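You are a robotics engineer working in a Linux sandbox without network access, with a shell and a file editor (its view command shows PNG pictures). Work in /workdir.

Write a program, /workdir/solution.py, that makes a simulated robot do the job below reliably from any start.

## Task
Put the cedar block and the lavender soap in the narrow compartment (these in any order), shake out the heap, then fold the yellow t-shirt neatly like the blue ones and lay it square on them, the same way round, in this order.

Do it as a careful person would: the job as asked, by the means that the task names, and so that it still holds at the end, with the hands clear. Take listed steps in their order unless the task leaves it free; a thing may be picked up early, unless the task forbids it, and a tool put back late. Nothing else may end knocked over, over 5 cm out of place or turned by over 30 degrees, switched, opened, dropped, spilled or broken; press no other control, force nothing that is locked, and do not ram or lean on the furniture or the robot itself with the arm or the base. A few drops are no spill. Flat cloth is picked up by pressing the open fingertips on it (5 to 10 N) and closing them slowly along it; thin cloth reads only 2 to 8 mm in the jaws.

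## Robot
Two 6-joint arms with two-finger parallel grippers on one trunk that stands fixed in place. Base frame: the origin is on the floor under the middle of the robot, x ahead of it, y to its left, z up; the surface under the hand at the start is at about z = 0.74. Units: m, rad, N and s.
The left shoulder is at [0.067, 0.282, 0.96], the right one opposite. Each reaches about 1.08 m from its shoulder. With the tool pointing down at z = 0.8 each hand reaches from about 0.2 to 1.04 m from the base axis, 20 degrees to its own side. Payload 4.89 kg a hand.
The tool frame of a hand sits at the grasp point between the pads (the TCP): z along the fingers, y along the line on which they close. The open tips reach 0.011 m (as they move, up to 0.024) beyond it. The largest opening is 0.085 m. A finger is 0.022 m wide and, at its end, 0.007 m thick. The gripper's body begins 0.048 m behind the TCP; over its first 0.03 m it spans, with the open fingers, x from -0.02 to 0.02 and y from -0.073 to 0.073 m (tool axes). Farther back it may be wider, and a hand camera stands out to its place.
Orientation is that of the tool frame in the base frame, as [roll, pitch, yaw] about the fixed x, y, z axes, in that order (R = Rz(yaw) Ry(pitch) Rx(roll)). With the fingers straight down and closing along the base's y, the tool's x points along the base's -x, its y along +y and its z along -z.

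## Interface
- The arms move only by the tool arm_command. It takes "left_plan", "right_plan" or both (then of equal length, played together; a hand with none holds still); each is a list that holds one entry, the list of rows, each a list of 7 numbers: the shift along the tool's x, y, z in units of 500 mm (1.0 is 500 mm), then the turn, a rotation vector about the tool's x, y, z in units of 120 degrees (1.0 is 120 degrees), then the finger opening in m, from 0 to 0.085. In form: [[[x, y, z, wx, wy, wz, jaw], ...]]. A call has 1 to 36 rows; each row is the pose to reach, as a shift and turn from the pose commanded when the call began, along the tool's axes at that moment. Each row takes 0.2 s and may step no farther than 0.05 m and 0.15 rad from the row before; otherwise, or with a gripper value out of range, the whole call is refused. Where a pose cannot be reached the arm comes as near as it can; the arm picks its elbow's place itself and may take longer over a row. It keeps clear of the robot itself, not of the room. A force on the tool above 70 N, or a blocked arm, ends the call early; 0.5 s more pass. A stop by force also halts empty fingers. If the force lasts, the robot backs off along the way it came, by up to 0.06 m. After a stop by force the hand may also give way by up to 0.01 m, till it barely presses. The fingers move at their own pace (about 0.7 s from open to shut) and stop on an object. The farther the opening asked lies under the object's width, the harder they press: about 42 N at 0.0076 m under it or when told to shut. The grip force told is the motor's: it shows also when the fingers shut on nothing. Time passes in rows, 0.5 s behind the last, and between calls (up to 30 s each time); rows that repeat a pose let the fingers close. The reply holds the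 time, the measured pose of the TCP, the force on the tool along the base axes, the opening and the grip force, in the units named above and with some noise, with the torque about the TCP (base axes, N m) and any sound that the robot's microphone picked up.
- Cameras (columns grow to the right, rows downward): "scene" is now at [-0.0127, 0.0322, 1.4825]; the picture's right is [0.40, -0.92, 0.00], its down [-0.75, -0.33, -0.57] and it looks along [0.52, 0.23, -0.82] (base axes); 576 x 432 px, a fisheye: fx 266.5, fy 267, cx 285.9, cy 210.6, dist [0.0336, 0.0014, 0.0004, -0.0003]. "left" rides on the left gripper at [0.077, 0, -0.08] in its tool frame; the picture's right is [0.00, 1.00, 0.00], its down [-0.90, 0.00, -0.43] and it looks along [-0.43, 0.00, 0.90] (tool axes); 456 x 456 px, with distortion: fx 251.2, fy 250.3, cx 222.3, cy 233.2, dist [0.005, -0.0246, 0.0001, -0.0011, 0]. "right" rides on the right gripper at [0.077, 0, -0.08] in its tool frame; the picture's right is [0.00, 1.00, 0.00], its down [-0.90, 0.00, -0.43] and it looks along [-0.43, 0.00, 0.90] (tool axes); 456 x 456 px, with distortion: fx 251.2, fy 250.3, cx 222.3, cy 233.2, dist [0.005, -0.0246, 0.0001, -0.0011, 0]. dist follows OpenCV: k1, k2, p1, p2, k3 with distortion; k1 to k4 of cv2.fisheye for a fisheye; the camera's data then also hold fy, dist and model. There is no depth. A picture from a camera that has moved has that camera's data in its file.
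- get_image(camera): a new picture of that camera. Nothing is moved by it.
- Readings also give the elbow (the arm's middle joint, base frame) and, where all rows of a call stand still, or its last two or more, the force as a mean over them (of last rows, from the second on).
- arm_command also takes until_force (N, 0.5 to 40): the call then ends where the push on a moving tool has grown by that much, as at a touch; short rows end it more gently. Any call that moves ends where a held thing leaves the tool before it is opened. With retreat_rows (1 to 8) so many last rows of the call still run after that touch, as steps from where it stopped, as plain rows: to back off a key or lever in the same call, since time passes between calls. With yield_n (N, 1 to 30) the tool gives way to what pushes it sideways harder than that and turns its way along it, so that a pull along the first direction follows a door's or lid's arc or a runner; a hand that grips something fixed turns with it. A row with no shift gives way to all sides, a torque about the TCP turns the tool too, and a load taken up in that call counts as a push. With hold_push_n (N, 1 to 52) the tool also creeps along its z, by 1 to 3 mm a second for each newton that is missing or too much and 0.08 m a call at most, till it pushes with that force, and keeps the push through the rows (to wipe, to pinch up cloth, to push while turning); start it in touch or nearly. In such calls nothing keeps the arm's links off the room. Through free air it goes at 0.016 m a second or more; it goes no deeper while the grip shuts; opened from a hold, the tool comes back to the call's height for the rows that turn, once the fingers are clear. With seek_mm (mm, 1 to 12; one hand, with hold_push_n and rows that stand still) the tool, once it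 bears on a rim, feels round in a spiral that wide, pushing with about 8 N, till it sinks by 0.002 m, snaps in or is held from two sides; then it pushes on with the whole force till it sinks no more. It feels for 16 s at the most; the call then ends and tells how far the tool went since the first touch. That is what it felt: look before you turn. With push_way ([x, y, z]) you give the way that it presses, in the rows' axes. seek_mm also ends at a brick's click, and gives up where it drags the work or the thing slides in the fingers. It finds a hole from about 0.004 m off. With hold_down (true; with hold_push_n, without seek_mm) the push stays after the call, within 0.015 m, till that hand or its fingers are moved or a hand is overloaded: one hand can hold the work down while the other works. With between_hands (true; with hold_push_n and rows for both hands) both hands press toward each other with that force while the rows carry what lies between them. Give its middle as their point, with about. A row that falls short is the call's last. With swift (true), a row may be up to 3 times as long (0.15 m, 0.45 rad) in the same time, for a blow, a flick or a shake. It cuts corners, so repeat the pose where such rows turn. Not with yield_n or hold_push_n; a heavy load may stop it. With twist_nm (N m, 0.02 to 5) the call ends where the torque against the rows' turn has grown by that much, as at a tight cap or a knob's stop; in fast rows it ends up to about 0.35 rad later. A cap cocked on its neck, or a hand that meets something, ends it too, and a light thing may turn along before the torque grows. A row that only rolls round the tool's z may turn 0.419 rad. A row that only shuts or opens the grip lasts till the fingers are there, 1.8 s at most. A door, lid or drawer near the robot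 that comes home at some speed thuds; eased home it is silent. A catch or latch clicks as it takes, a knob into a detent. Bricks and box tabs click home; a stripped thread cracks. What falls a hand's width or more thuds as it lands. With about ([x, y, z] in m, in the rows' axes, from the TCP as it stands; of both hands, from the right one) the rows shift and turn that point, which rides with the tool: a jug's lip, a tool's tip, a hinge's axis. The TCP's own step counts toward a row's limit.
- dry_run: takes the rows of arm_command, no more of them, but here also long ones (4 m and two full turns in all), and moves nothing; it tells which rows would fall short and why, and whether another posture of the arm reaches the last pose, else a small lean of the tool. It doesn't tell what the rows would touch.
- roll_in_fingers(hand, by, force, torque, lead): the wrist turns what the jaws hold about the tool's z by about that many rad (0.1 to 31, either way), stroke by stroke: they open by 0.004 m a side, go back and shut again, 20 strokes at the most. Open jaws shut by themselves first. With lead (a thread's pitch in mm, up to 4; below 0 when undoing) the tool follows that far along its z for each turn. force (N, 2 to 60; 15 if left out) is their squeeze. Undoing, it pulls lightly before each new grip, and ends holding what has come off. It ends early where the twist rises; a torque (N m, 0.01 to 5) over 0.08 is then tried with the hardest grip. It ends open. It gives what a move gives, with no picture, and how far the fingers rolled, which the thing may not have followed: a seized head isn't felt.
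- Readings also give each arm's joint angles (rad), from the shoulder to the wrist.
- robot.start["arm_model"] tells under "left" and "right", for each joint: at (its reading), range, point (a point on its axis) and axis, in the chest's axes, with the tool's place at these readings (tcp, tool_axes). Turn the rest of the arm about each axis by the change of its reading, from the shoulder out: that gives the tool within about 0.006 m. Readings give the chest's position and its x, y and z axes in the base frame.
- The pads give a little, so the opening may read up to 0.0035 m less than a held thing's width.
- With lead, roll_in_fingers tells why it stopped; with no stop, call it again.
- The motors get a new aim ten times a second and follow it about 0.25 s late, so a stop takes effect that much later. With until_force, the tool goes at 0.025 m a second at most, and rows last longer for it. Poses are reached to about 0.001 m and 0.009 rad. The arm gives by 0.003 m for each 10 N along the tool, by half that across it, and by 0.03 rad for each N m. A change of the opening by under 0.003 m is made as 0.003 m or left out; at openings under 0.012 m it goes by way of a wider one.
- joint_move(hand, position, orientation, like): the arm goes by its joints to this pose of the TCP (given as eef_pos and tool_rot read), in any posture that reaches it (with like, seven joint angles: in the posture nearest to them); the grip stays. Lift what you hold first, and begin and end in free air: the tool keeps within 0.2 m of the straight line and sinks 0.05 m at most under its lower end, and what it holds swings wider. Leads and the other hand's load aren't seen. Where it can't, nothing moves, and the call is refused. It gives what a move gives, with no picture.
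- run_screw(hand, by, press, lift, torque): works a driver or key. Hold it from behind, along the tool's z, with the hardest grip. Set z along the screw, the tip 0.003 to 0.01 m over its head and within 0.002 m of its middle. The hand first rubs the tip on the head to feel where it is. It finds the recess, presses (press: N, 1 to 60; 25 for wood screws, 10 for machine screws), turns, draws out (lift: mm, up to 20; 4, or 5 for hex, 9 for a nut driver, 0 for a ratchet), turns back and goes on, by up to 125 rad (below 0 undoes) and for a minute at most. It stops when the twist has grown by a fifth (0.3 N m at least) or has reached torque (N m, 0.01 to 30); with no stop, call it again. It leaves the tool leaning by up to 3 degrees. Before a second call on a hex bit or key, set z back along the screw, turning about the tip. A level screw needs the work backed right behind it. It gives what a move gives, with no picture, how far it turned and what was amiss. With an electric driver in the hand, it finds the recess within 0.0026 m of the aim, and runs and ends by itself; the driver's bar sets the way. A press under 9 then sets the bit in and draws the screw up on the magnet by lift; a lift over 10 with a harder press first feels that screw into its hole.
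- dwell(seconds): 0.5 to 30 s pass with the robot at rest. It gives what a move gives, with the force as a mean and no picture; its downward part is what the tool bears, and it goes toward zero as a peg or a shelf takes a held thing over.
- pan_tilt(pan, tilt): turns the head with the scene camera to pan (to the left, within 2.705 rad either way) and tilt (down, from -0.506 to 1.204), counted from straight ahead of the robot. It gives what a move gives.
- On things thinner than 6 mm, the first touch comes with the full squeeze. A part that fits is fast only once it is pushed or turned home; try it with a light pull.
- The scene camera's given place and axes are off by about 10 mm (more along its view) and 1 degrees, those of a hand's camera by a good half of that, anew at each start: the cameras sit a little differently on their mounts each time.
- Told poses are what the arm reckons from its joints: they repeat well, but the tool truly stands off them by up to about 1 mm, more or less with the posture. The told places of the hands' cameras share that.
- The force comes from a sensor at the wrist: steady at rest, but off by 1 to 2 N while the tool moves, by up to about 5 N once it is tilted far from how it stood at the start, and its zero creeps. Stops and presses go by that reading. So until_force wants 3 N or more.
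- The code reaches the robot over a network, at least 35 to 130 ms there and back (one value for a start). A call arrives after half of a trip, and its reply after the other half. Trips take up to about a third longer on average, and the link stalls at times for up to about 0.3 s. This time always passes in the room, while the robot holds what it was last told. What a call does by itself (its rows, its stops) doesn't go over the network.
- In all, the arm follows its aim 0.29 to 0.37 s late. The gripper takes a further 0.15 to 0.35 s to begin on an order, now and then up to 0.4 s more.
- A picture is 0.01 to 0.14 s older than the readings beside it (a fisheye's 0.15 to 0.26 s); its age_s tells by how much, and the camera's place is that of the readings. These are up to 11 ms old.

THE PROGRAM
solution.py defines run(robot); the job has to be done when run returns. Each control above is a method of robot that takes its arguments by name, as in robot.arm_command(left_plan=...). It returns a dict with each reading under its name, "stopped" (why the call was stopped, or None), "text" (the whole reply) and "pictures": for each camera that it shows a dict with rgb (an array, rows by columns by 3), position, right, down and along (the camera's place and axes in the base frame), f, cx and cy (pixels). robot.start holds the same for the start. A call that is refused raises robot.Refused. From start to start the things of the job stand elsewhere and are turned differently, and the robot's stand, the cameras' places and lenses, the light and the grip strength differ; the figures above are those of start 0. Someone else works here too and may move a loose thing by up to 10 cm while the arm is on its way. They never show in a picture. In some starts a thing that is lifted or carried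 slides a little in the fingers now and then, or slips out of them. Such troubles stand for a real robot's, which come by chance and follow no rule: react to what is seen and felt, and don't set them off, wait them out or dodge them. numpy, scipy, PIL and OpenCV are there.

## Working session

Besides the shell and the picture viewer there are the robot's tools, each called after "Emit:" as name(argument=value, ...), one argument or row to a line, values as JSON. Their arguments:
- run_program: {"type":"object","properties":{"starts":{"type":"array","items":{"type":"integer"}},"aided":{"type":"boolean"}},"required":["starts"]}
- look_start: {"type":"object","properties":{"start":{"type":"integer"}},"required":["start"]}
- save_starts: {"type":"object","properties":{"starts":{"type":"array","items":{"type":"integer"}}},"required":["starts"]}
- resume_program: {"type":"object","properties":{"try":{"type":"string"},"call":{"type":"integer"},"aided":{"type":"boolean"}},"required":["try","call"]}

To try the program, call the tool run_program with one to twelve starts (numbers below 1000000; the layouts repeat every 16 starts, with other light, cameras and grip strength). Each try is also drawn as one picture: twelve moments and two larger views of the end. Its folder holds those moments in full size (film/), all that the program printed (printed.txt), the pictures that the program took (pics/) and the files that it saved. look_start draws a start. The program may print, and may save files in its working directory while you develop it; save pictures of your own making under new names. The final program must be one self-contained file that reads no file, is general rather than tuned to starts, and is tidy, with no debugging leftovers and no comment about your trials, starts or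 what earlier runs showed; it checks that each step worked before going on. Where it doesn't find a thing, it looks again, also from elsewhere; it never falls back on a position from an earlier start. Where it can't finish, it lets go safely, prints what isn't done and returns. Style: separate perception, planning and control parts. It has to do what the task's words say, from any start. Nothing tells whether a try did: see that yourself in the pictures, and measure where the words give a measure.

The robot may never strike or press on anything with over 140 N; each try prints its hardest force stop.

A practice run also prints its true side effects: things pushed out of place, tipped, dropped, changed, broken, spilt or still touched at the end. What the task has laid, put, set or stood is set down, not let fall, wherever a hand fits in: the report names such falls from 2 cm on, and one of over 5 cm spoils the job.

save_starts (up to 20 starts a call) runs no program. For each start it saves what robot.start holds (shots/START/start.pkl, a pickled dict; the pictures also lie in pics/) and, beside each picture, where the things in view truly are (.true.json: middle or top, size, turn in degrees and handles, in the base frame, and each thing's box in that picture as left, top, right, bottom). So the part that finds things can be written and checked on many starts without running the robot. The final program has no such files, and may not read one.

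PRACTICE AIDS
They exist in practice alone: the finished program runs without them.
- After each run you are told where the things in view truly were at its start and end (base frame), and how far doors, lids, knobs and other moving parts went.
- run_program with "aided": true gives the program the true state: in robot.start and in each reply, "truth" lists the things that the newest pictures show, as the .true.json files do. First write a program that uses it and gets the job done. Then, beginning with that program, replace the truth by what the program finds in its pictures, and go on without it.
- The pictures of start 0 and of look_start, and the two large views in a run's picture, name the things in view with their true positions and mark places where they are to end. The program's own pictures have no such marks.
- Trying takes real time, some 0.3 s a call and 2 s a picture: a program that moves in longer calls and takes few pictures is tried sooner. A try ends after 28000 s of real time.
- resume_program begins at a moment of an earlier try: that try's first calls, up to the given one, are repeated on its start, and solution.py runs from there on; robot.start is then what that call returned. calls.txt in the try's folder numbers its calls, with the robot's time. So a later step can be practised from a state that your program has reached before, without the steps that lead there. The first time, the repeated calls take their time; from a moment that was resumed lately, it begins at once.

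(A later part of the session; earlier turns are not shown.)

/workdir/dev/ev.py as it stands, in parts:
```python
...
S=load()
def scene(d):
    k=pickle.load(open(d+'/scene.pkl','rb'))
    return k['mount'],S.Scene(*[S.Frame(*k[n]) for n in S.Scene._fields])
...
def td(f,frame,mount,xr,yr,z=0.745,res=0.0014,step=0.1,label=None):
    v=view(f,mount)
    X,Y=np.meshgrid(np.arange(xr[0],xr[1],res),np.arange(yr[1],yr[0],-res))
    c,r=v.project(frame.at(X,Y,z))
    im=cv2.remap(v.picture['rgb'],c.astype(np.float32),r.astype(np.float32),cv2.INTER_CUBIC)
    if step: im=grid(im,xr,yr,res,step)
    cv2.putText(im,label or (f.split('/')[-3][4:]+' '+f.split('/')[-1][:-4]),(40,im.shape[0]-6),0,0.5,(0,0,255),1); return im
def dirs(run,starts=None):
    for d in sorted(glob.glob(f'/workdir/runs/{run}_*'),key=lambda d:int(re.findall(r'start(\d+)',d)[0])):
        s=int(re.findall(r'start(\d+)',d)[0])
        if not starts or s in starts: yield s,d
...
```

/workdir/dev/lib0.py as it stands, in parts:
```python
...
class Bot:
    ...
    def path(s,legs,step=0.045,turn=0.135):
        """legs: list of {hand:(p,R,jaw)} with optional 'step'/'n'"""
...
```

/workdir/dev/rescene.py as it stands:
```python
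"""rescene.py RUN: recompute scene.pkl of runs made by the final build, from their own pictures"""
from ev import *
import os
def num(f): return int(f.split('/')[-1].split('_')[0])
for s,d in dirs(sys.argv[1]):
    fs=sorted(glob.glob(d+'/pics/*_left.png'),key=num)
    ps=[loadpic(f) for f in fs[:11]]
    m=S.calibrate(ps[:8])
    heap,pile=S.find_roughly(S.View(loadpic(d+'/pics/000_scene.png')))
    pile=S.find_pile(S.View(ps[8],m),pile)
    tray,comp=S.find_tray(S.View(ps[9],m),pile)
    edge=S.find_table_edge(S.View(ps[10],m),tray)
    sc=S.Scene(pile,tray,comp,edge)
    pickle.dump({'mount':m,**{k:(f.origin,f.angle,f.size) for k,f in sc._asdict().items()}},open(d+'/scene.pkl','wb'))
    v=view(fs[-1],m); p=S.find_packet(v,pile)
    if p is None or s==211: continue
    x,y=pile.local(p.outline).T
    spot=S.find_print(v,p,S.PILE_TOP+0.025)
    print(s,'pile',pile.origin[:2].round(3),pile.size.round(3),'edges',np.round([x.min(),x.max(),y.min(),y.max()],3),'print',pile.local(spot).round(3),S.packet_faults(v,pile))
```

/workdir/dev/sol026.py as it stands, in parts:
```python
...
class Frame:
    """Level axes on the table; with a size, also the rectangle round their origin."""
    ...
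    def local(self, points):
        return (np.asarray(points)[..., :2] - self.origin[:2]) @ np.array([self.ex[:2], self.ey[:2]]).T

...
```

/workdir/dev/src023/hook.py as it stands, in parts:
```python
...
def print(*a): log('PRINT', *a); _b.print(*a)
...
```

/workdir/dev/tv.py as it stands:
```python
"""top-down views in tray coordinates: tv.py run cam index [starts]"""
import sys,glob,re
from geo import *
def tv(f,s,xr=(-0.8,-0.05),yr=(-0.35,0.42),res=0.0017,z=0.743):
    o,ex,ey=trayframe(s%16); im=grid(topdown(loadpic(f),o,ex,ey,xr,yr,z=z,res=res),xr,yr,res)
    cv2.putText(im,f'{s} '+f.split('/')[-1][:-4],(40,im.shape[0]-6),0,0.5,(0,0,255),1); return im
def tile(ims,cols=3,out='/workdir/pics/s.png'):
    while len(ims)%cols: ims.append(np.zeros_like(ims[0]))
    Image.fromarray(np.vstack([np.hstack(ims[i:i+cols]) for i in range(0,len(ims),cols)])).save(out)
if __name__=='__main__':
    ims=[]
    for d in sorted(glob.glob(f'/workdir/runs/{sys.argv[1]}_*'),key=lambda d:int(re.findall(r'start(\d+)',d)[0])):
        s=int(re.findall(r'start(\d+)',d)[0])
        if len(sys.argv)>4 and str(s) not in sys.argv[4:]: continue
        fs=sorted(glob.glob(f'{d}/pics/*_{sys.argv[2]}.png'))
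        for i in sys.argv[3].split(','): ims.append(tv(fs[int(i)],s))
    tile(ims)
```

Emit:
run_program(
  starts=[216,217,218,219,220,221,222,223,224,225,226,227],
)

```text
start 216: the program ran to its end; ended at 320 s after 146 calls; force stops 0; side effects: none; picture: runs/029_start216/film.png
truly, at the start (base frame, m): cedar block middle [0.68, 0.296, 0.75], turned 78.0 degrees; narrow compartment top [0.462, 0.085, 0.745], turned -139.0 degrees; lavender soap middle [0.593, 0.216, 0.75], turned 6.0 degrees; yellow t-shirt middle [0.792, 0.139, 0.772], its own corners (two of the hem, then the upper outer ends) [[0.737, 0.197, 0.741], [0.79, 0.146, 0.741], [0.748, 0.037, 0.741], [0.815, 0.23, 0.741]], the middle of its top edge [0.828, 0.06, 0.745], 21% lying open; folded blue t-shirt middle [0.569, -0.036, 0.776], turned -138.0 degrees; folded blue t-shirt middle [0.569, -0.046, 0.755], turned -139.0 degrees; wardrobe tray middle [0.55, -0.017, 0.755], turned -139.0 degrees
truly, at the end (base frame, m): cedar block middle [0.502, 0.122, 0.755], turned 41.0 degrees; narrow compartment top [0.462, 0.085, 0.745], turned -139.0 degrees; lavender soap middle [0.42, 0.049, 0.755], turned 41.0 degrees; yellow t-shirt middle [0.562, -0.026, 0.801], its own corners (two of the hem, then the upper outer ends) [[0.631, -0.065, 0.795], [0.605, -0.085, 0.799], [0.582, -0.103, 0.801], [0.596, -0.033, 0.799]], the middle of its top edge [0.623, -0.103, 0.793], 25% lying open
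Trying again: the cedar block has moved
Done.

start 217: the program ran to its end; ended at 517 s after 202 calls; force stops 0; side effects: none; picture: runs/029_start217/film.png
truly, at the start (base frame, m): cedar block middle [0.69, 0.293, 0.75], turned 8.0 degrees; narrow compartment top [0.472, 0.056, 0.745], turned -137.0 degrees; lavender soap middle [0.592, 0.23, 0.75], turned 159.0 degrees; yellow t-shirt middle [0.837, 0.136, 0.772], its own corners (two of the hem, then the upper outer ends) [[0.769, 0.177, 0.741], [0.834, 0.142, 0.741], [0.822, 0.026, 0.741], [0.836, 0.23, 0.741]], the middle of its top edge [0.893, 0.069, 0.745], 21% lying open; folded blue t-shirt middle [0.583, -0.061, 0.776], turned -137.0 degrees; folded blue t-shirt middle [0.584, -0.071, 0.755], turned -138.0 degrees; wardrobe tray middle [0.564, -0.043, 0.755], turned -137.0 degrees
truly, at the end (base frame, m): cedar block middle [0.508, 0.092, 0.755], turned 44.0 degrees; narrow compartment top [0.468, 0.054, 0.745], turned -137.0 degrees; lavender soap middle [0.428, 0.018, 0.755], turned -136.0 degrees; yellow t-shirt middle [0.886, 0.173, 0.745], its own corners (two of the hem, then the upper outer ends) [[0.958, 0.425, 0.747], [1.118, 0.236, 0.757], [0.887, 0.031, 0.763], [0.655, 0.277, 0.752]], the middle of its top edge [0.739, 0.04, 0.742], 87% lying open
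Trying again: the lavender soap has moved
Trying again: the right hand holds no cloth
Stopped: the shirt does not come to lie flat. Not done: shake out the t-shirt, fold it neatly and lay it square on the pile

start 218: the program ran to its end; ended at 288 s after 131 calls; force stops 0; side effects: none; picture: runs/029_start218/film.png
truly, at the start (base frame, m): cedar block middle [0.574, 0.211, 0.75], turned -140.0 degrees; narrow compartment top [0.392, -0.032, 0.745], turned -135.0 degrees; lavender soap middle [0.521, 0.105, 0.75], turned -100.0 degrees; yellow t-shirt middle [0.773, 0.072, 0.772], its own corners (two of the hem, then the upper outer ends) [[0.74, 0.144, 0.741], [0.774, 0.079, 0.741], [0.7, -0.011, 0.741], [0.825, 0.151, 0.741]], the middle of its top edge [0.783, -0.015, 0.745], 21% lying open; folded blue t-shirt middle [0.508, -0.145, 0.776], turned -134.0 degrees; folded blue t-shirt middle [0.51, -0.153, 0.755], turned -136.0 degrees; wardrobe tray middle [0.488, -0.127, 0.755], turned -135.0 degrees; battery pack middle [1.007, -0.348, 0.807], turned -42.0 degrees
truly, at the end (base frame, m): cedar block middle [0.431, 0.008, 0.755], turned -134.0 degrees; narrow compartment top [0.392, -0.032, 0.745], turned -135.0 degrees; lavender soap middle [0.352, -0.07, 0.755], turned -135.0 degrees; yellow t-shirt middle [0.503, -0.137, 0.801], its own corners (two of the hem, then the upper outer ends) [[0.611, -0.136, 0.788], [0.533, -0.213, 0.796], [0.54, -0.175, 0.792], [0.496, -0.153, 0.814]], the middle of its top edge [0.575, -0.221, 0.788], 30% lying open
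truly, parts that move: cordless stapler trigger slides from 0 (shut) to 7 (open) mm: -0 at the start, -0 to -0 on the way, -0 at the end
Done.

start 219: the program ran to its end; ended at 309 s after 132 calls; force stops 0; side effects: none; picture: runs/029_start219/film.png
truly, at the start (base frame, m): cedar block middle [0.633, 0.161, 0.75], turned 73.0 degrees; narrow compartment top [0.448, -0.049, 0.745], turned -140.0 degrees; lavender soap middle [0.608, 0.076, 0.75], turned 124.0 degrees; yellow t-shirt middle [0.838, 0.004, 0.772], its own corners (two of the hem, then the upper outer ends) [[0.762, 0.027, 0.741], [0.833, 0.009, 0.741], [0.849, -0.106, 0.741], [0.813, 0.095, 0.741]], the middle of its top edge [0.908, -0.047, 0.745], 20% lying open; folded blue t-shirt middle [0.553, -0.172, 0.776], turned -139.0 degrees; folded blue t-shirt middle [0.552, -0.183, 0.755], turned -141.0 degrees; wardrobe tray middle [0.535, -0.153, 0.755], turned -140.0 degrees
truly, at the end (base frame, m): cedar block middle [0.489, -0.013, 0.755], turned 40.0 degrees; narrow compartment top [0.448, -0.049, 0.745], turned -140.0 degrees; lavender soap middle [0.406, -0.083, 0.755], turned 40.0 degrees; yellow t-shirt middle [0.543, -0.172, 0.801], its own corners (two of the hem, then the upper outer ends) [[0.595, -0.221, 0.795], [0.58, -0.241, 0.797], [0.528, -0.234, 0.795], [0.598, -0.179, 0.806]], the middle of its top edge [0.617, -0.248, 0.788], 27% lying open
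Done.

start 220: the program ran to its end; ended at 318 s after 138 calls; force stops 0; side effects: none; picture: runs/029_start220/film.png
truly, at the start (base frame, m): cedar block middle [0.685, 0.204, 0.75], turned 25.0 degrees; narrow compartment top [0.493, -0.027, 0.745], turned -135.0 degrees; lavender soap middle [0.637, 0.126, 0.75], turned -124.0 degrees; yellow t-shirt middle [0.832, 0.056, 0.772], its own corners (two of the hem, then the upper outer ends) [[0.772, 0.108, 0.741], [0.829, 0.063, 0.741], [0.798, -0.049, 0.741], [0.846, 0.149, 0.741]], the middle of its top edge [0.876, -0.019, 0.745], 20% lying open; folded blue t-shirt middle [0.608, -0.14, 0.776], turned -135.0 degrees; folded blue t-shirt middle [0.61, -0.149, 0.755], turned -136.0 degrees; wardrobe tray middle [0.588, -0.123, 0.755], turned -135.0 degrees
truly, at the end (base frame, m): cedar block middle [0.531, 0.013, 0.755], turned 45.0 degrees; narrow compartment top [0.493, -0.027, 0.745], turned -135.0 degrees; lavender soap middle [0.453, -0.065, 0.755], turned -135.0 degrees; yellow t-shirt middle [0.608, -0.135, 0.802], its own corners (two of the hem, then the upper outer ends) [[0.663, -0.173, 0.795], [0.653, -0.179, 0.808], [0.628, -0.208, 0.8], [0.663, -0.148, 0.799]], the middle of its top edge [0.676, -0.224, 0.788], 26% lying open
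Done.

start 221: the program ran to its end; ended at 343 s after 150 calls; force stops 0; side effects: none; picture: runs/029_start221/film.png
truly, at the start (base frame, m): cedar block middle [0.709, 0.156, 0.75], turned 170.0 degrees; narrow compartment top [0.534, -0.032, 0.745], turned -135.0 degrees; lavender soap middle [0.656, 0.097, 0.75], turned 45.0 degrees; yellow t-shirt middle [0.91, 0.015, 0.772], its own corners (two of the hem, then the upper outer ends) [[0.865, 0.08, 0.741], [0.91, 0.023, 0.741], [0.852, -0.079, 0.741], [0.948, 0.102, 0.741]], the middle of its top edge [0.935, -0.068, 0.745], 21% lying open; folded blue t-shirt middle [0.649, -0.145, 0.776], turned -134.0 degrees; wardrobe tray middle [0.629, -0.127, 0.755], turned -135.0 degrees; folded blue t-shirt middle [0.652, -0.153, 0.755], turned -136.0 degrees
truly, at the end (base frame, m): cedar block middle [0.573, 0.009, 0.755], turned -135.0 degrees; narrow compartment top [0.534, -0.032, 0.745], turned -135.0 degrees; lavender soap middle [0.495, -0.069, 0.755], turned 45.0 degrees; yellow t-shirt middle [0.638, -0.144, 0.802], its own corners (two of the hem, then the upper outer ends) [[0.695, -0.17, 0.795], [0.668, -0.206, 0.796], [0.617, -0.221, 0.804], [0.685, -0.161, 0.796]], the middle of its top edge [0.724, -0.218, 0.788], 28% lying open
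Done.

start 222: the program ran to its end; ended at 393 s after 163 calls; force stops 0; side effects: none; picture: runs/029_start222/film.png
truly, at the start (base frame, m): cedar block middle [0.652, 0.177, 0.75], turned -144.0 degrees; narrow compartment top [0.4, -0.03, 0.745], turned -134.0 degrees; lavender soap middle [0.513, 0.152, 0.75], turned 46.0 degrees; yellow t-shirt middle [0.756, 0.035, 0.772], its own corners (two of the hem, then the upper outer ends) [[0.723, 0.108, 0.741], [0.757, 0.043, 0.741], [0.681, -0.046, 0.741], [0.808, 0.114, 0.741]], the middle of its top edge [0.765, -0.051, 0.745], 21% lying open; folded blue t-shirt middle [0.518, -0.14, 0.776], turned -133.0 degrees; folded blue t-shirt middle [0.522, -0.149, 0.755], turned -135.0 degrees; wardrobe tray middle [0.497, -0.123, 0.755], turned -134.0 degrees
truly, at the end (base frame, m): cedar block middle [0.436, 0.011, 0.755], turned -133.0 degrees; narrow compartment top [0.4, -0.03, 0.745], turned -134.0 degrees; lavender soap middle [0.361, -0.07, 0.755], turned 47.0 degrees; yellow t-shirt middle [0.522, -0.145, 0.801], its own corners (two of the hem, then the upper outer ends) [[0.525, -0.142, 0.802], [0.5, -0.237, 0.788], [0.53, -0.151, 0.795], [0.561, -0.197, 0.804]], the middle of its top edge [0.617, -0.229, 0.793], 30% lying open
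Trying again: stopped in row 6 (left hand): the held thing left the tool; the commanded pose is now the measured one
Stopped: the folded shirt sticks out by 0.035 m and is not square. Not done: shake out the t-shirt, fold it neatly and lay it square on the pile

start 223: the program ran to its end; ended at 359 s after 157 calls; force stops 0; side effects: none; picture: runs/029_start223/film.png
truly, at the start (base frame, m): cedar block middle [0.596, 0.191, 0.75], turned -5.0 degrees; narrow compartment top [0.397, -0.018, 0.745], turned -135.0 degrees; lavender soap middle [0.531, 0.117, 0.75], turned 136.0 degrees; yellow t-shirt middle [0.79, 0.094, 0.772], its own corners (two of the hem, then the upper outer ends) [[0.738, 0.154, 0.741], [0.788, 0.101, 0.741], [0.742, -0.006, 0.741], [0.817, 0.184, 0.741]], the middle of its top edge [0.823, 0.014, 0.745], 21% lying open; folded blue t-shirt middle [0.513, -0.13, 0.776], turned -134.0 degrees; folded blue t-shirt middle [0.516, -0.138, 0.755], turned -135.0 degrees; wardrobe tray middle [0.493, -0.112, 0.755], turned -135.0 degrees
truly, at the end (base frame, m): cedar block middle [0.436, 0.024, 0.755], turned 45.0 degrees; narrow compartment top [0.397, -0.018, 0.745], turned -135.0 degrees; lavender soap middle [0.36, -0.056, 0.755], turned -134.0 degrees; yellow t-shirt middle [0.505, -0.134, 0.8], its own corners (two of the hem, then the upper outer ends) [[0.583, -0.165, 0.795], [0.534, -0.205, 0.795], [0.494, -0.227, 0.796], [0.528, -0.167, 0.791]], the middle of its top edge [0.59, -0.209, 0.788], 29% lying open
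Trying again: the lavender soap has moved
Done.

start 224: the program ran to its end; ended at 296 s after 140 calls; force stops 0; side effects: none; picture: runs/029_start224/film.png
truly, at the start (base frame, m): cedar block middle [0.618, 0.112, 0.75], turned 67.0 degrees; narrow compartment top [0.392, -0.102, 0.745], turned -132.0 degrees; lavender soap middle [0.545, 0.067, 0.75], turned 77.0 degrees; yellow t-shirt middle [0.794, 0.017, 0.772], its own corners (two of the hem, then the upper outer ends) [[0.736, 0.072, 0.741], [0.792, 0.025, 0.741], [0.755, -0.086, 0.741], [0.812, 0.11, 0.741]], the middle of its top edge [0.834, -0.059, 0.745], 21% lying open; folded blue t-shirt middle [0.514, -0.208, 0.776], turned -131.0 degrees; folded blue t-shirt middle [0.52, -0.217, 0.755], turned -132.0 degrees; wardrobe tray middle [0.493, -0.192, 0.755], turned -132.0 degrees
truly, at the end (base frame, m): cedar block middle [0.354, -0.141, 0.755], turned 49.0 degrees; narrow compartment top [0.392, -0.102, 0.745], turned -132.0 degrees; lavender soap middle [0.424, -0.062, 0.755], turned 48.0 degrees; yellow t-shirt middle [0.506, -0.204, 0.801], its own corners (two of the hem, then the upper outer ends) [[0.575, -0.237, 0.796], [0.556, -0.264, 0.799], [0.506, -0.253, 0.8], [0.572, -0.195, 0.798]], the middle of its top edge [0.583, -0.282, 0.79], 26% lying open
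truly, parts that move: cordless stapler trigger slides from 0 (shut) to 7 (open) mm: -0 at the start, -0 to -0 on the way, -0 at the end
Trying again: stopped in row 14 (left hand): the held thing left the tool; the commanded pose is now the measured one
Done.

start 225: the program ran to its end; ended at 313 s after 137 calls; force stops 0; side effects: none; picture: runs/029_start225/film.png
truly, at the start (base frame, m): cedar block middle [0.611, 0.071, 0.75], turned -70.0 degrees; narrow compartment top [0.366, -0.137, 0.745], turned -136.0 degrees; lavender soap middle [0.49, 0.037, 0.75], turned 25.0 degrees; yellow t-shirt middle [0.725, -0.039, 0.772], its own corners (two of the hem, then the upper outer ends) [[0.666, 0.014, 0.741], [0.723, -0.031, 0.741], [0.69, -0.144, 0.741], [0.74, 0.055, 0.741]], the middle of its top edge [0.768, -0.114, 0.745], 20% lying open; battery pack middle [0.971, -0.454, 0.807], turned -42.0 degrees; folded blue t-shirt middle [0.478, -0.253, 0.776], turned -136.0 degrees; folded blue t-shirt middle [0.48, -0.262, 0.755], turned -137.0 degrees; wardrobe tray middle [0.459, -0.235, 0.755], turned -136.0 degrees; cordless stapler trigger middle [1.067, -0.39, 0.807], slid to -0.0 (shut 0.0, open 0.007); cotton rag middle [0.99, -0.567, 0.783], its own corners [[0.978, -0.648, 0.779], [0.984, -0.645, 0.782], [0.984, -0.644, 0.784], [0.977, -0.643, 0.785]], 26% lying open; cordless stapler middle [1.052, -0.402, 0.807], turned -42.0 degrees
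truly, at the end (base frame, m): cedar block middle [0.405, -0.099, 0.755], turned -136.0 degrees; narrow compartment top [0.366, -0.137, 0.745], turned -136.0 degrees; lavender soap middle [0.326, -0.175, 0.755], turned 44.0 degrees; yellow t-shirt middle [0.464, -0.261, 0.801], its own corners (two of the hem, then the upper outer ends) [[0.521, -0.298, 0.795], [0.491, -0.335, 0.795], [0.43, -0.338, 0.8], [0.511, -0.276, 0.8]], the middle of its top edge [0.547, -0.329, 0.788], 27% lying open; folded blue t-shirt middle [0.478, -0.253, 0.776], turned -136.0 degrees; folded blue t-shirt middle [0.48, -0.262, 0.755], turned -137.0 degrees
truly, parts that move: cordless stapler trigger slides from 0 (shut) to 7 (open) mm: -0 at the start, -0 to -0 on the way, -0 at the end
Done.

start 226: the program ran to its end; ended at 325 s after 150 calls; force stops 0; side effects: none; picture: runs/029_start226/film.png
truly, at the start (base frame, m): cedar block middle [0.54, 0.027, 0.75], turned 78.0 degrees; narrow compartment top [0.357, -0.138, 0.745], turned -135.0 degrees; lavender soap middle [0.449, 0.035, 0.75], turned -147.0 degrees; yellow t-shirt middle [0.727, -0.077, 0.772], its own corners (two of the hem, then the upper outer ends) [[0.655, -0.044, 0.741], [0.723, -0.07, 0.741], [0.724, -0.187, 0.741], [0.714, 0.017, 0.741]], the middle of its top edge [0.79, -0.136, 0.745], 21% lying open; folded blue t-shirt middle [0.473, -0.251, 0.776], turned -134.0 degrees; folded blue t-shirt middle [0.475, -0.26, 0.755], turned -136.0 degrees; wardrobe tray middle [0.453, -0.233, 0.755], turned -135.0 degrees
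truly, at the end (base frame, m): cedar block middle [0.395, -0.096, 0.755], turned 45.0 degrees; narrow compartment top [0.357, -0.138, 0.745], turned -135.0 degrees; lavender soap middle [0.319, -0.176, 0.755], turned -135.0 degrees; yellow t-shirt middle [0.464, -0.248, 0.801], its own corners (two of the hem, then the upper outer ends) [[0.557, -0.263, 0.793], [0.493, -0.331, 0.802], [0.461, -0.33, 0.795], [0.517, -0.238, 0.804]], the middle of its top edge [0.544, -0.328, 0.788], 29% lying open; folded blue t-shirt middle [0.473, -0.251, 0.776], turned -134.0 degrees; folded blue t-shirt middle [0.475, -0.26, 0.755], turned -136.0 degrees
Trying again: stopped in row 8 (left hand): the held thing left the tool; the commanded pose is now the measured one
Done.

start 227: the program ran to its end; ended at 352 s after 152 calls; force stops 0; side effects: none; picture: runs/029_start227/film.png
truly, at the start (base frame, m): cedar block middle [0.67, 0.175, 0.75], turned -63.0 degrees; narrow compartment top [0.472, -0.02, 0.745], turned -138.0 degrees; lavender soap middle [0.629, 0.1, 0.75], turned -24.0 degrees; yellow t-shirt middle [0.858, 0.056, 0.772], its own corners (two of the hem, then the upper outer ends) [[0.782, 0.081, 0.741], [0.853, 0.062, 0.741], [0.867, -0.054, 0.741], [0.835, 0.148, 0.741]], the middle of its top edge [0.927, 0.004, 0.745], 21% lying open; folded blue t-shirt middle [0.582, -0.139, 0.776], turned -137.0 degrees; folded blue t-shirt middle [0.582, -0.149, 0.755], turned -139.0 degrees; wardrobe tray middle [0.563, -0.12, 0.755], turned -138.0 degrees
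truly, at the end (base frame, m): cedar block middle [0.512, 0.019, 0.755], turned -138.0 degrees; narrow compartment top [0.472, -0.02, 0.745], turned -138.0 degrees; lavender soap middle [0.432, -0.056, 0.755], turned 42.0 degrees; yellow t-shirt middle [0.575, -0.14, 0.799], its own corners (two of the hem, then the upper outer ends) [[0.662, -0.162, 0.796], [0.567, -0.246, 0.795], [0.602, -0.201, 0.799], [0.574, -0.166, 0.812]], the middle of its top edge [0.659, -0.215, 0.788], 30% lying open
Done.
```

```bash
cd /workdir; cp dev/sol026.py solution.py; ls -d runs/*start216
```

```text
runs/029_start216
```

```bash
cd /workdir/dev; sed -i 's/if p is None or s==211: continue/if p is None or s in (211,217): continue/' rescene.py; python rescene.py 029; cat > /tmp/v6.py <<'E'
import sys; sys.path.insert(0,'/workdir/dev')
from ev import *
def num(f): return int(f.split('/')[-1].split('_')[0])
ims=[]
for s,d in dirs('029'):
    m,sc=scene(d); fs=sorted(glob.glob(d+'/pics/*_left.png'),key=num); r=0.00085
    if s==217: b=td(fs[-1],sc.edge,m,(-0.74,-0.1),(-0.1,0.65),res=0.00175,step=0)
    else:
        b=td(fs[-1],sc.pile,m,(-0.155,0.155),(-0.21,0.15),z=0.8,res=r,step=0)
        for g,c in ((0.005,(255,0,0)),(0.02,(0,0,255))):
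            x,y=sc.pile.size/2+g; cv2.rectangle(b,(int((0.155-x)/r),int((0.15-y)/r)),(int((0.155+x)/r),int((0.15+y)/r)),c,1)
    ims.append(b[:423,:364])
tile(ims,4)
E
python /tmp/v6.py
python - <<'E'
import sys; sys.path.insert(0,'/workdir/dev')
from ev import *
T={218:((0.508,-0.145,-134),[[0.611,-0.136],[0.533,-0.213],[0.54,-0.175],[0.496,-0.153],[0.575,-0.221]]),
225:((0.478,-0.253,-136),[[0.521,-0.298],[0.491,-0.335],[0.43,-0.338],[0.511,-0.276],[0.547,-0.329]]),
226:((0.473,-0.251,-134),[[0.557,-0.263],[0.493,-0.331],[0.461,-0.33],[0.517,-0.238],[0.544,-0.328]]),
227:((0.582,-0.139,-137),[[0.662,-0.162],[0.567,-0.246],[0.602,-0.201],[0.574,-0.166],[0.659,-0.215]])}
for s,(p,c) in T.items(): print(s,S.Frame(p[:2],np.radians(p[2])).local(np.array(c)).round(3).tolist())
for s in (222,224,226):
    L=[l.split() for l in open(f'/workdir/runs/029_start{s}/calls.txt')]
    t=0; out=[]
    for l in L:
        out.append('|%s '%l[0] if l[3]=='get_image' else '%.1f '%(float(l[1])-t)); t=float(l[1])
    print(s,''.join(out)); print()
E
```

```text
216 pile [ 0.567 -0.035] [0.179 0.217] edges [-0.092  0.09  -0.118  0.096] print [-0.007 -0.016] []
218 pile [ 0.507 -0.142] [0.18  0.217] edges [-0.098  0.096 -0.114  0.116] print [-0.005 -0.002] []
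219 pile [ 0.552 -0.17 ] [0.18  0.219] edges [-0.092  0.096 -0.11   0.118] print [-0.005 -0.006] []
220 pile [ 0.605 -0.137] [0.179 0.215] edges [-0.09   0.092 -0.108  0.12 ] print [-0.009 -0.003] []
221 pile [ 0.647 -0.141] [0.181 0.216] edges [-0.092  0.104 -0.114  0.118] print [-0.007 -0.004] []
222 pile [ 0.517 -0.139] [0.178 0.215] edges [-0.102  0.108 -0.114  0.148] print [0.007 0.028] ['sticks out by 0.035 m', 'is not square']
223 pile [ 0.513 -0.13 ] [0.179 0.218] edges [-0.09   0.096 -0.112  0.112] print [ 0.004 -0.003] []
224 pile [ 0.512 -0.207] [0.179 0.218] edges [-0.088  0.096 -0.114  0.11 ] print [-0.004 -0.015] []
225 pile [ 0.477 -0.25 ] [0.178 0.215] edges [-0.082  0.106 -0.106  0.12 ] print [ 0.005 -0.003] []
226 pile [ 0.472 -0.248] [0.179 0.215] edges [-0.096  0.096 -0.11   0.122] print [-0.005 -0.005] []
227 pile [ 0.581 -0.137] [0.178 0.216] edges [-0.094  0.106 -0.108  0.12 ] print [ 0.    -0.001] []
218 [[-0.078, 0.068], [0.032, 0.065], [-0.001, 0.044], [0.014, -0.003], [0.008, 0.101]]
225 [[0.0, 0.062], [0.048, 0.068], [0.094, 0.028], [-0.008, 0.039], [0.003, 0.103]]
226 [[-0.05, 0.069], [0.044, 0.07], [0.065, 0.046], [-0.04, 0.023], [0.006, 0.105]]
227 [[-0.043, 0.071], [0.084, 0.068], [0.028, 0.059], [0.024, 0.014], [-0.004, 0.108]]
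222 4.3 |2 2.9 |4 2.7 |6 4.4 |8 2.3 |10 3.0 |12 2.9 |14 6.6 |16 1.2 |18 3.0 |20 1.8 |22 2.5 |24 2.9 |26 3.5 1.4 3.3 3.5 1.4 1.4 1.8 |34 3.2 |36 3.4 |38 3.6 1.4 3.0 3.5 1.3 1.4 1.8 |46 2.4 |48 1.2 |50 2.9 |52 3.7 |54 2.6 |56 5.6 2.6 2.0 5.8 3.9 5.8 3.3 3.4 6.3 1.7 1.4 3.9 |69 6.1 1.6 2.7 2.6 5.2 3.1 3.5 8.5 1.6 2.0 1.7 1.4 5.0 |83 4.1 1.6 2.0 3.4 1.5 2.9 |90 6.6 3.6 2.0 5.8 3.5 3.2 3.4 8.2 1.7 2.0 1.7 1.4 5.0 |104 1.5 |106 6.2 1.6 2.0 2.6 1.8 2.4 1.7 1.5 3.0 |116 1.7 1.6 1.5 4.6 |121 5.9 1.7 2.0 1.6 2.1 2.5 1.7 1.4 3.3 |131 1.7 1.4 8.2 |135 3.1 |137 5.6 1.8 2.0 5.8 1.9 1.6 1.6 1.7 4.9 |147 2.9 |149 5.2 1.6 2.0 2.8 7.8 4.5 4.0 1.7 1.4 3.5 |160 1.4 1.0 4.1 

224 3.1 |2 1.8 |4 2.6 |6 4.3 |8 2.5 |10 2.8 |12 2.8 |14 5.1 |16 1.1 |18 3.0 |20 1.7 |22 2.2 |24 1.9 |26 3.4 1.5 3.5 1.3 1.3 2.2 |33 2.0 |35 2.4 |37 2.3 |39 3.4 1.5 3.6 3.4 1.4 1.3 1.4 |47 2.0 |49 1.1 |51 2.7 |53 2.8 |55 2.4 |57 4.8 1.6 1.9 2.7 3.7 6.6 3.3 3.5 0.9 6.2 1.6 1.3 3.5 |71 6.0 1.6 1.9 2.5 5.0 2.9 0.9 3.4 8.3 1.7 1.9 1.6 1.3 4.7 |86 5.5 2.5 1.9 2.1 1.4 4.0 |93 1.4 |95 5.3 1.5 1.9 2.2 1.7 2.3 1.6 1.4 3.1 |105 1.6 1.6 1.3 4.1 |110 4.4 1.6 1.9 5.7 1.3 2.5 1.6 1.3 3.3 |120 1.7 1.3 5.7 |124 3.2 |126 4.9 1.5 2.0 5.7 7.2 4.6 3.8 1.6 1.4 3.1 |137 1.4 0.9 4.4 

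226 3.4 |2 2.7 |4 2.7 |6 4.3 |8 2.2 |10 2.9 |12 2.9 |14 6.1 |16 1.1 |18 3.1 |20 2.7 |22 2.2 |24 2.7 |26 4.3 1.3 2.1 1.3 1.3 2.0 |33 1.5 |35 3.2 2.3 2.1 2.7 2.7 1.3 1.3 2.0 |44 2.7 |46 3.5 1.2 3.8 3.2 1.3 1.3 1.4 |54 2.6 |56 1.9 |58 3.4 1.3 3.1 3.3 1.3 1.3 1.6 |66 2.0 |68 1.1 |70 2.7 |72 2.7 |74 2.4 |76 5.5 2.4 1.9 5.7 3.1 5.5 2.3 3.3 6.1 1.6 1.3 3.9 |89 5.8 2.4 1.9 5.7 4.7 3.2 3.4 8.2 1.5 1.9 1.5 1.3 4.9 |103 2.1 |105 5.2 1.5 1.9 1.9 2.8 3.2 1.6 1.3 3.0 |115 1.5 1.6 1.2 4.3 |120 4.1 1.5 1.9 5.7 2.0 2.5 2.4 1.3 3.5 |130 1.6 1.3 7.9 |134 3.0 |136 5.5 1.5 1.9 5.7 7.2 4.7 3.9 1.5 1.3 3.4 |147 1.4 0.9 4.4 
```

View /workdir/pics/s.png

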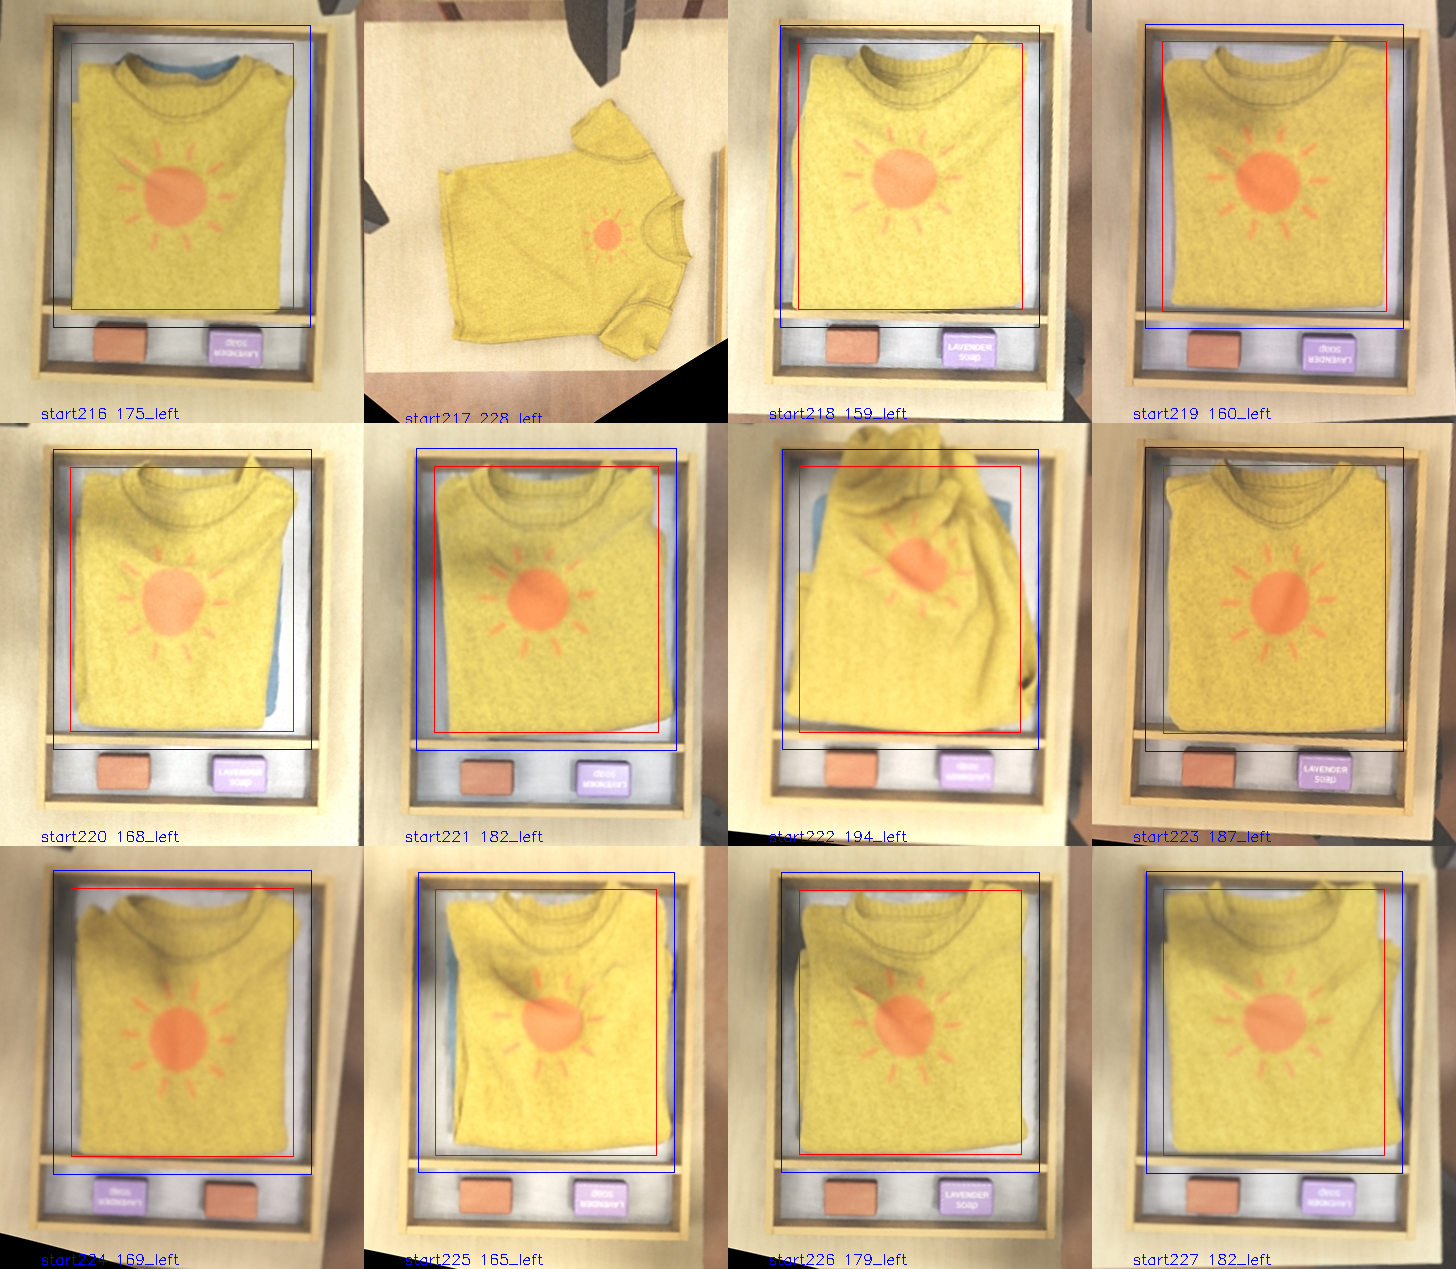

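```bash
cd /workdir; diff runs/029_start216/solution.py solution.py; cat src/a_head.py src/b_see.py src/c_plan.py src/d_ctl.py src/e_job.py | cmp - solution.py && echo "clean final build"; python -m py_compile solution.py && echo compiles; grep -c "^def run" solution.py; grep -nE "truth|pickle|open\(|SCENES|VARIANTS|hook" solution.py; awk 'length>120{print "long line " FNR}' solution.py
```

```text
1353c1353
< PATIENCE = 500          # s on the robot's clock, after which the shirt is not shaken any more
---
> PATIENCE = 1500         # s on the robot's clock, after which the shirt is not shaken any more
clean final build
compiles
1
```

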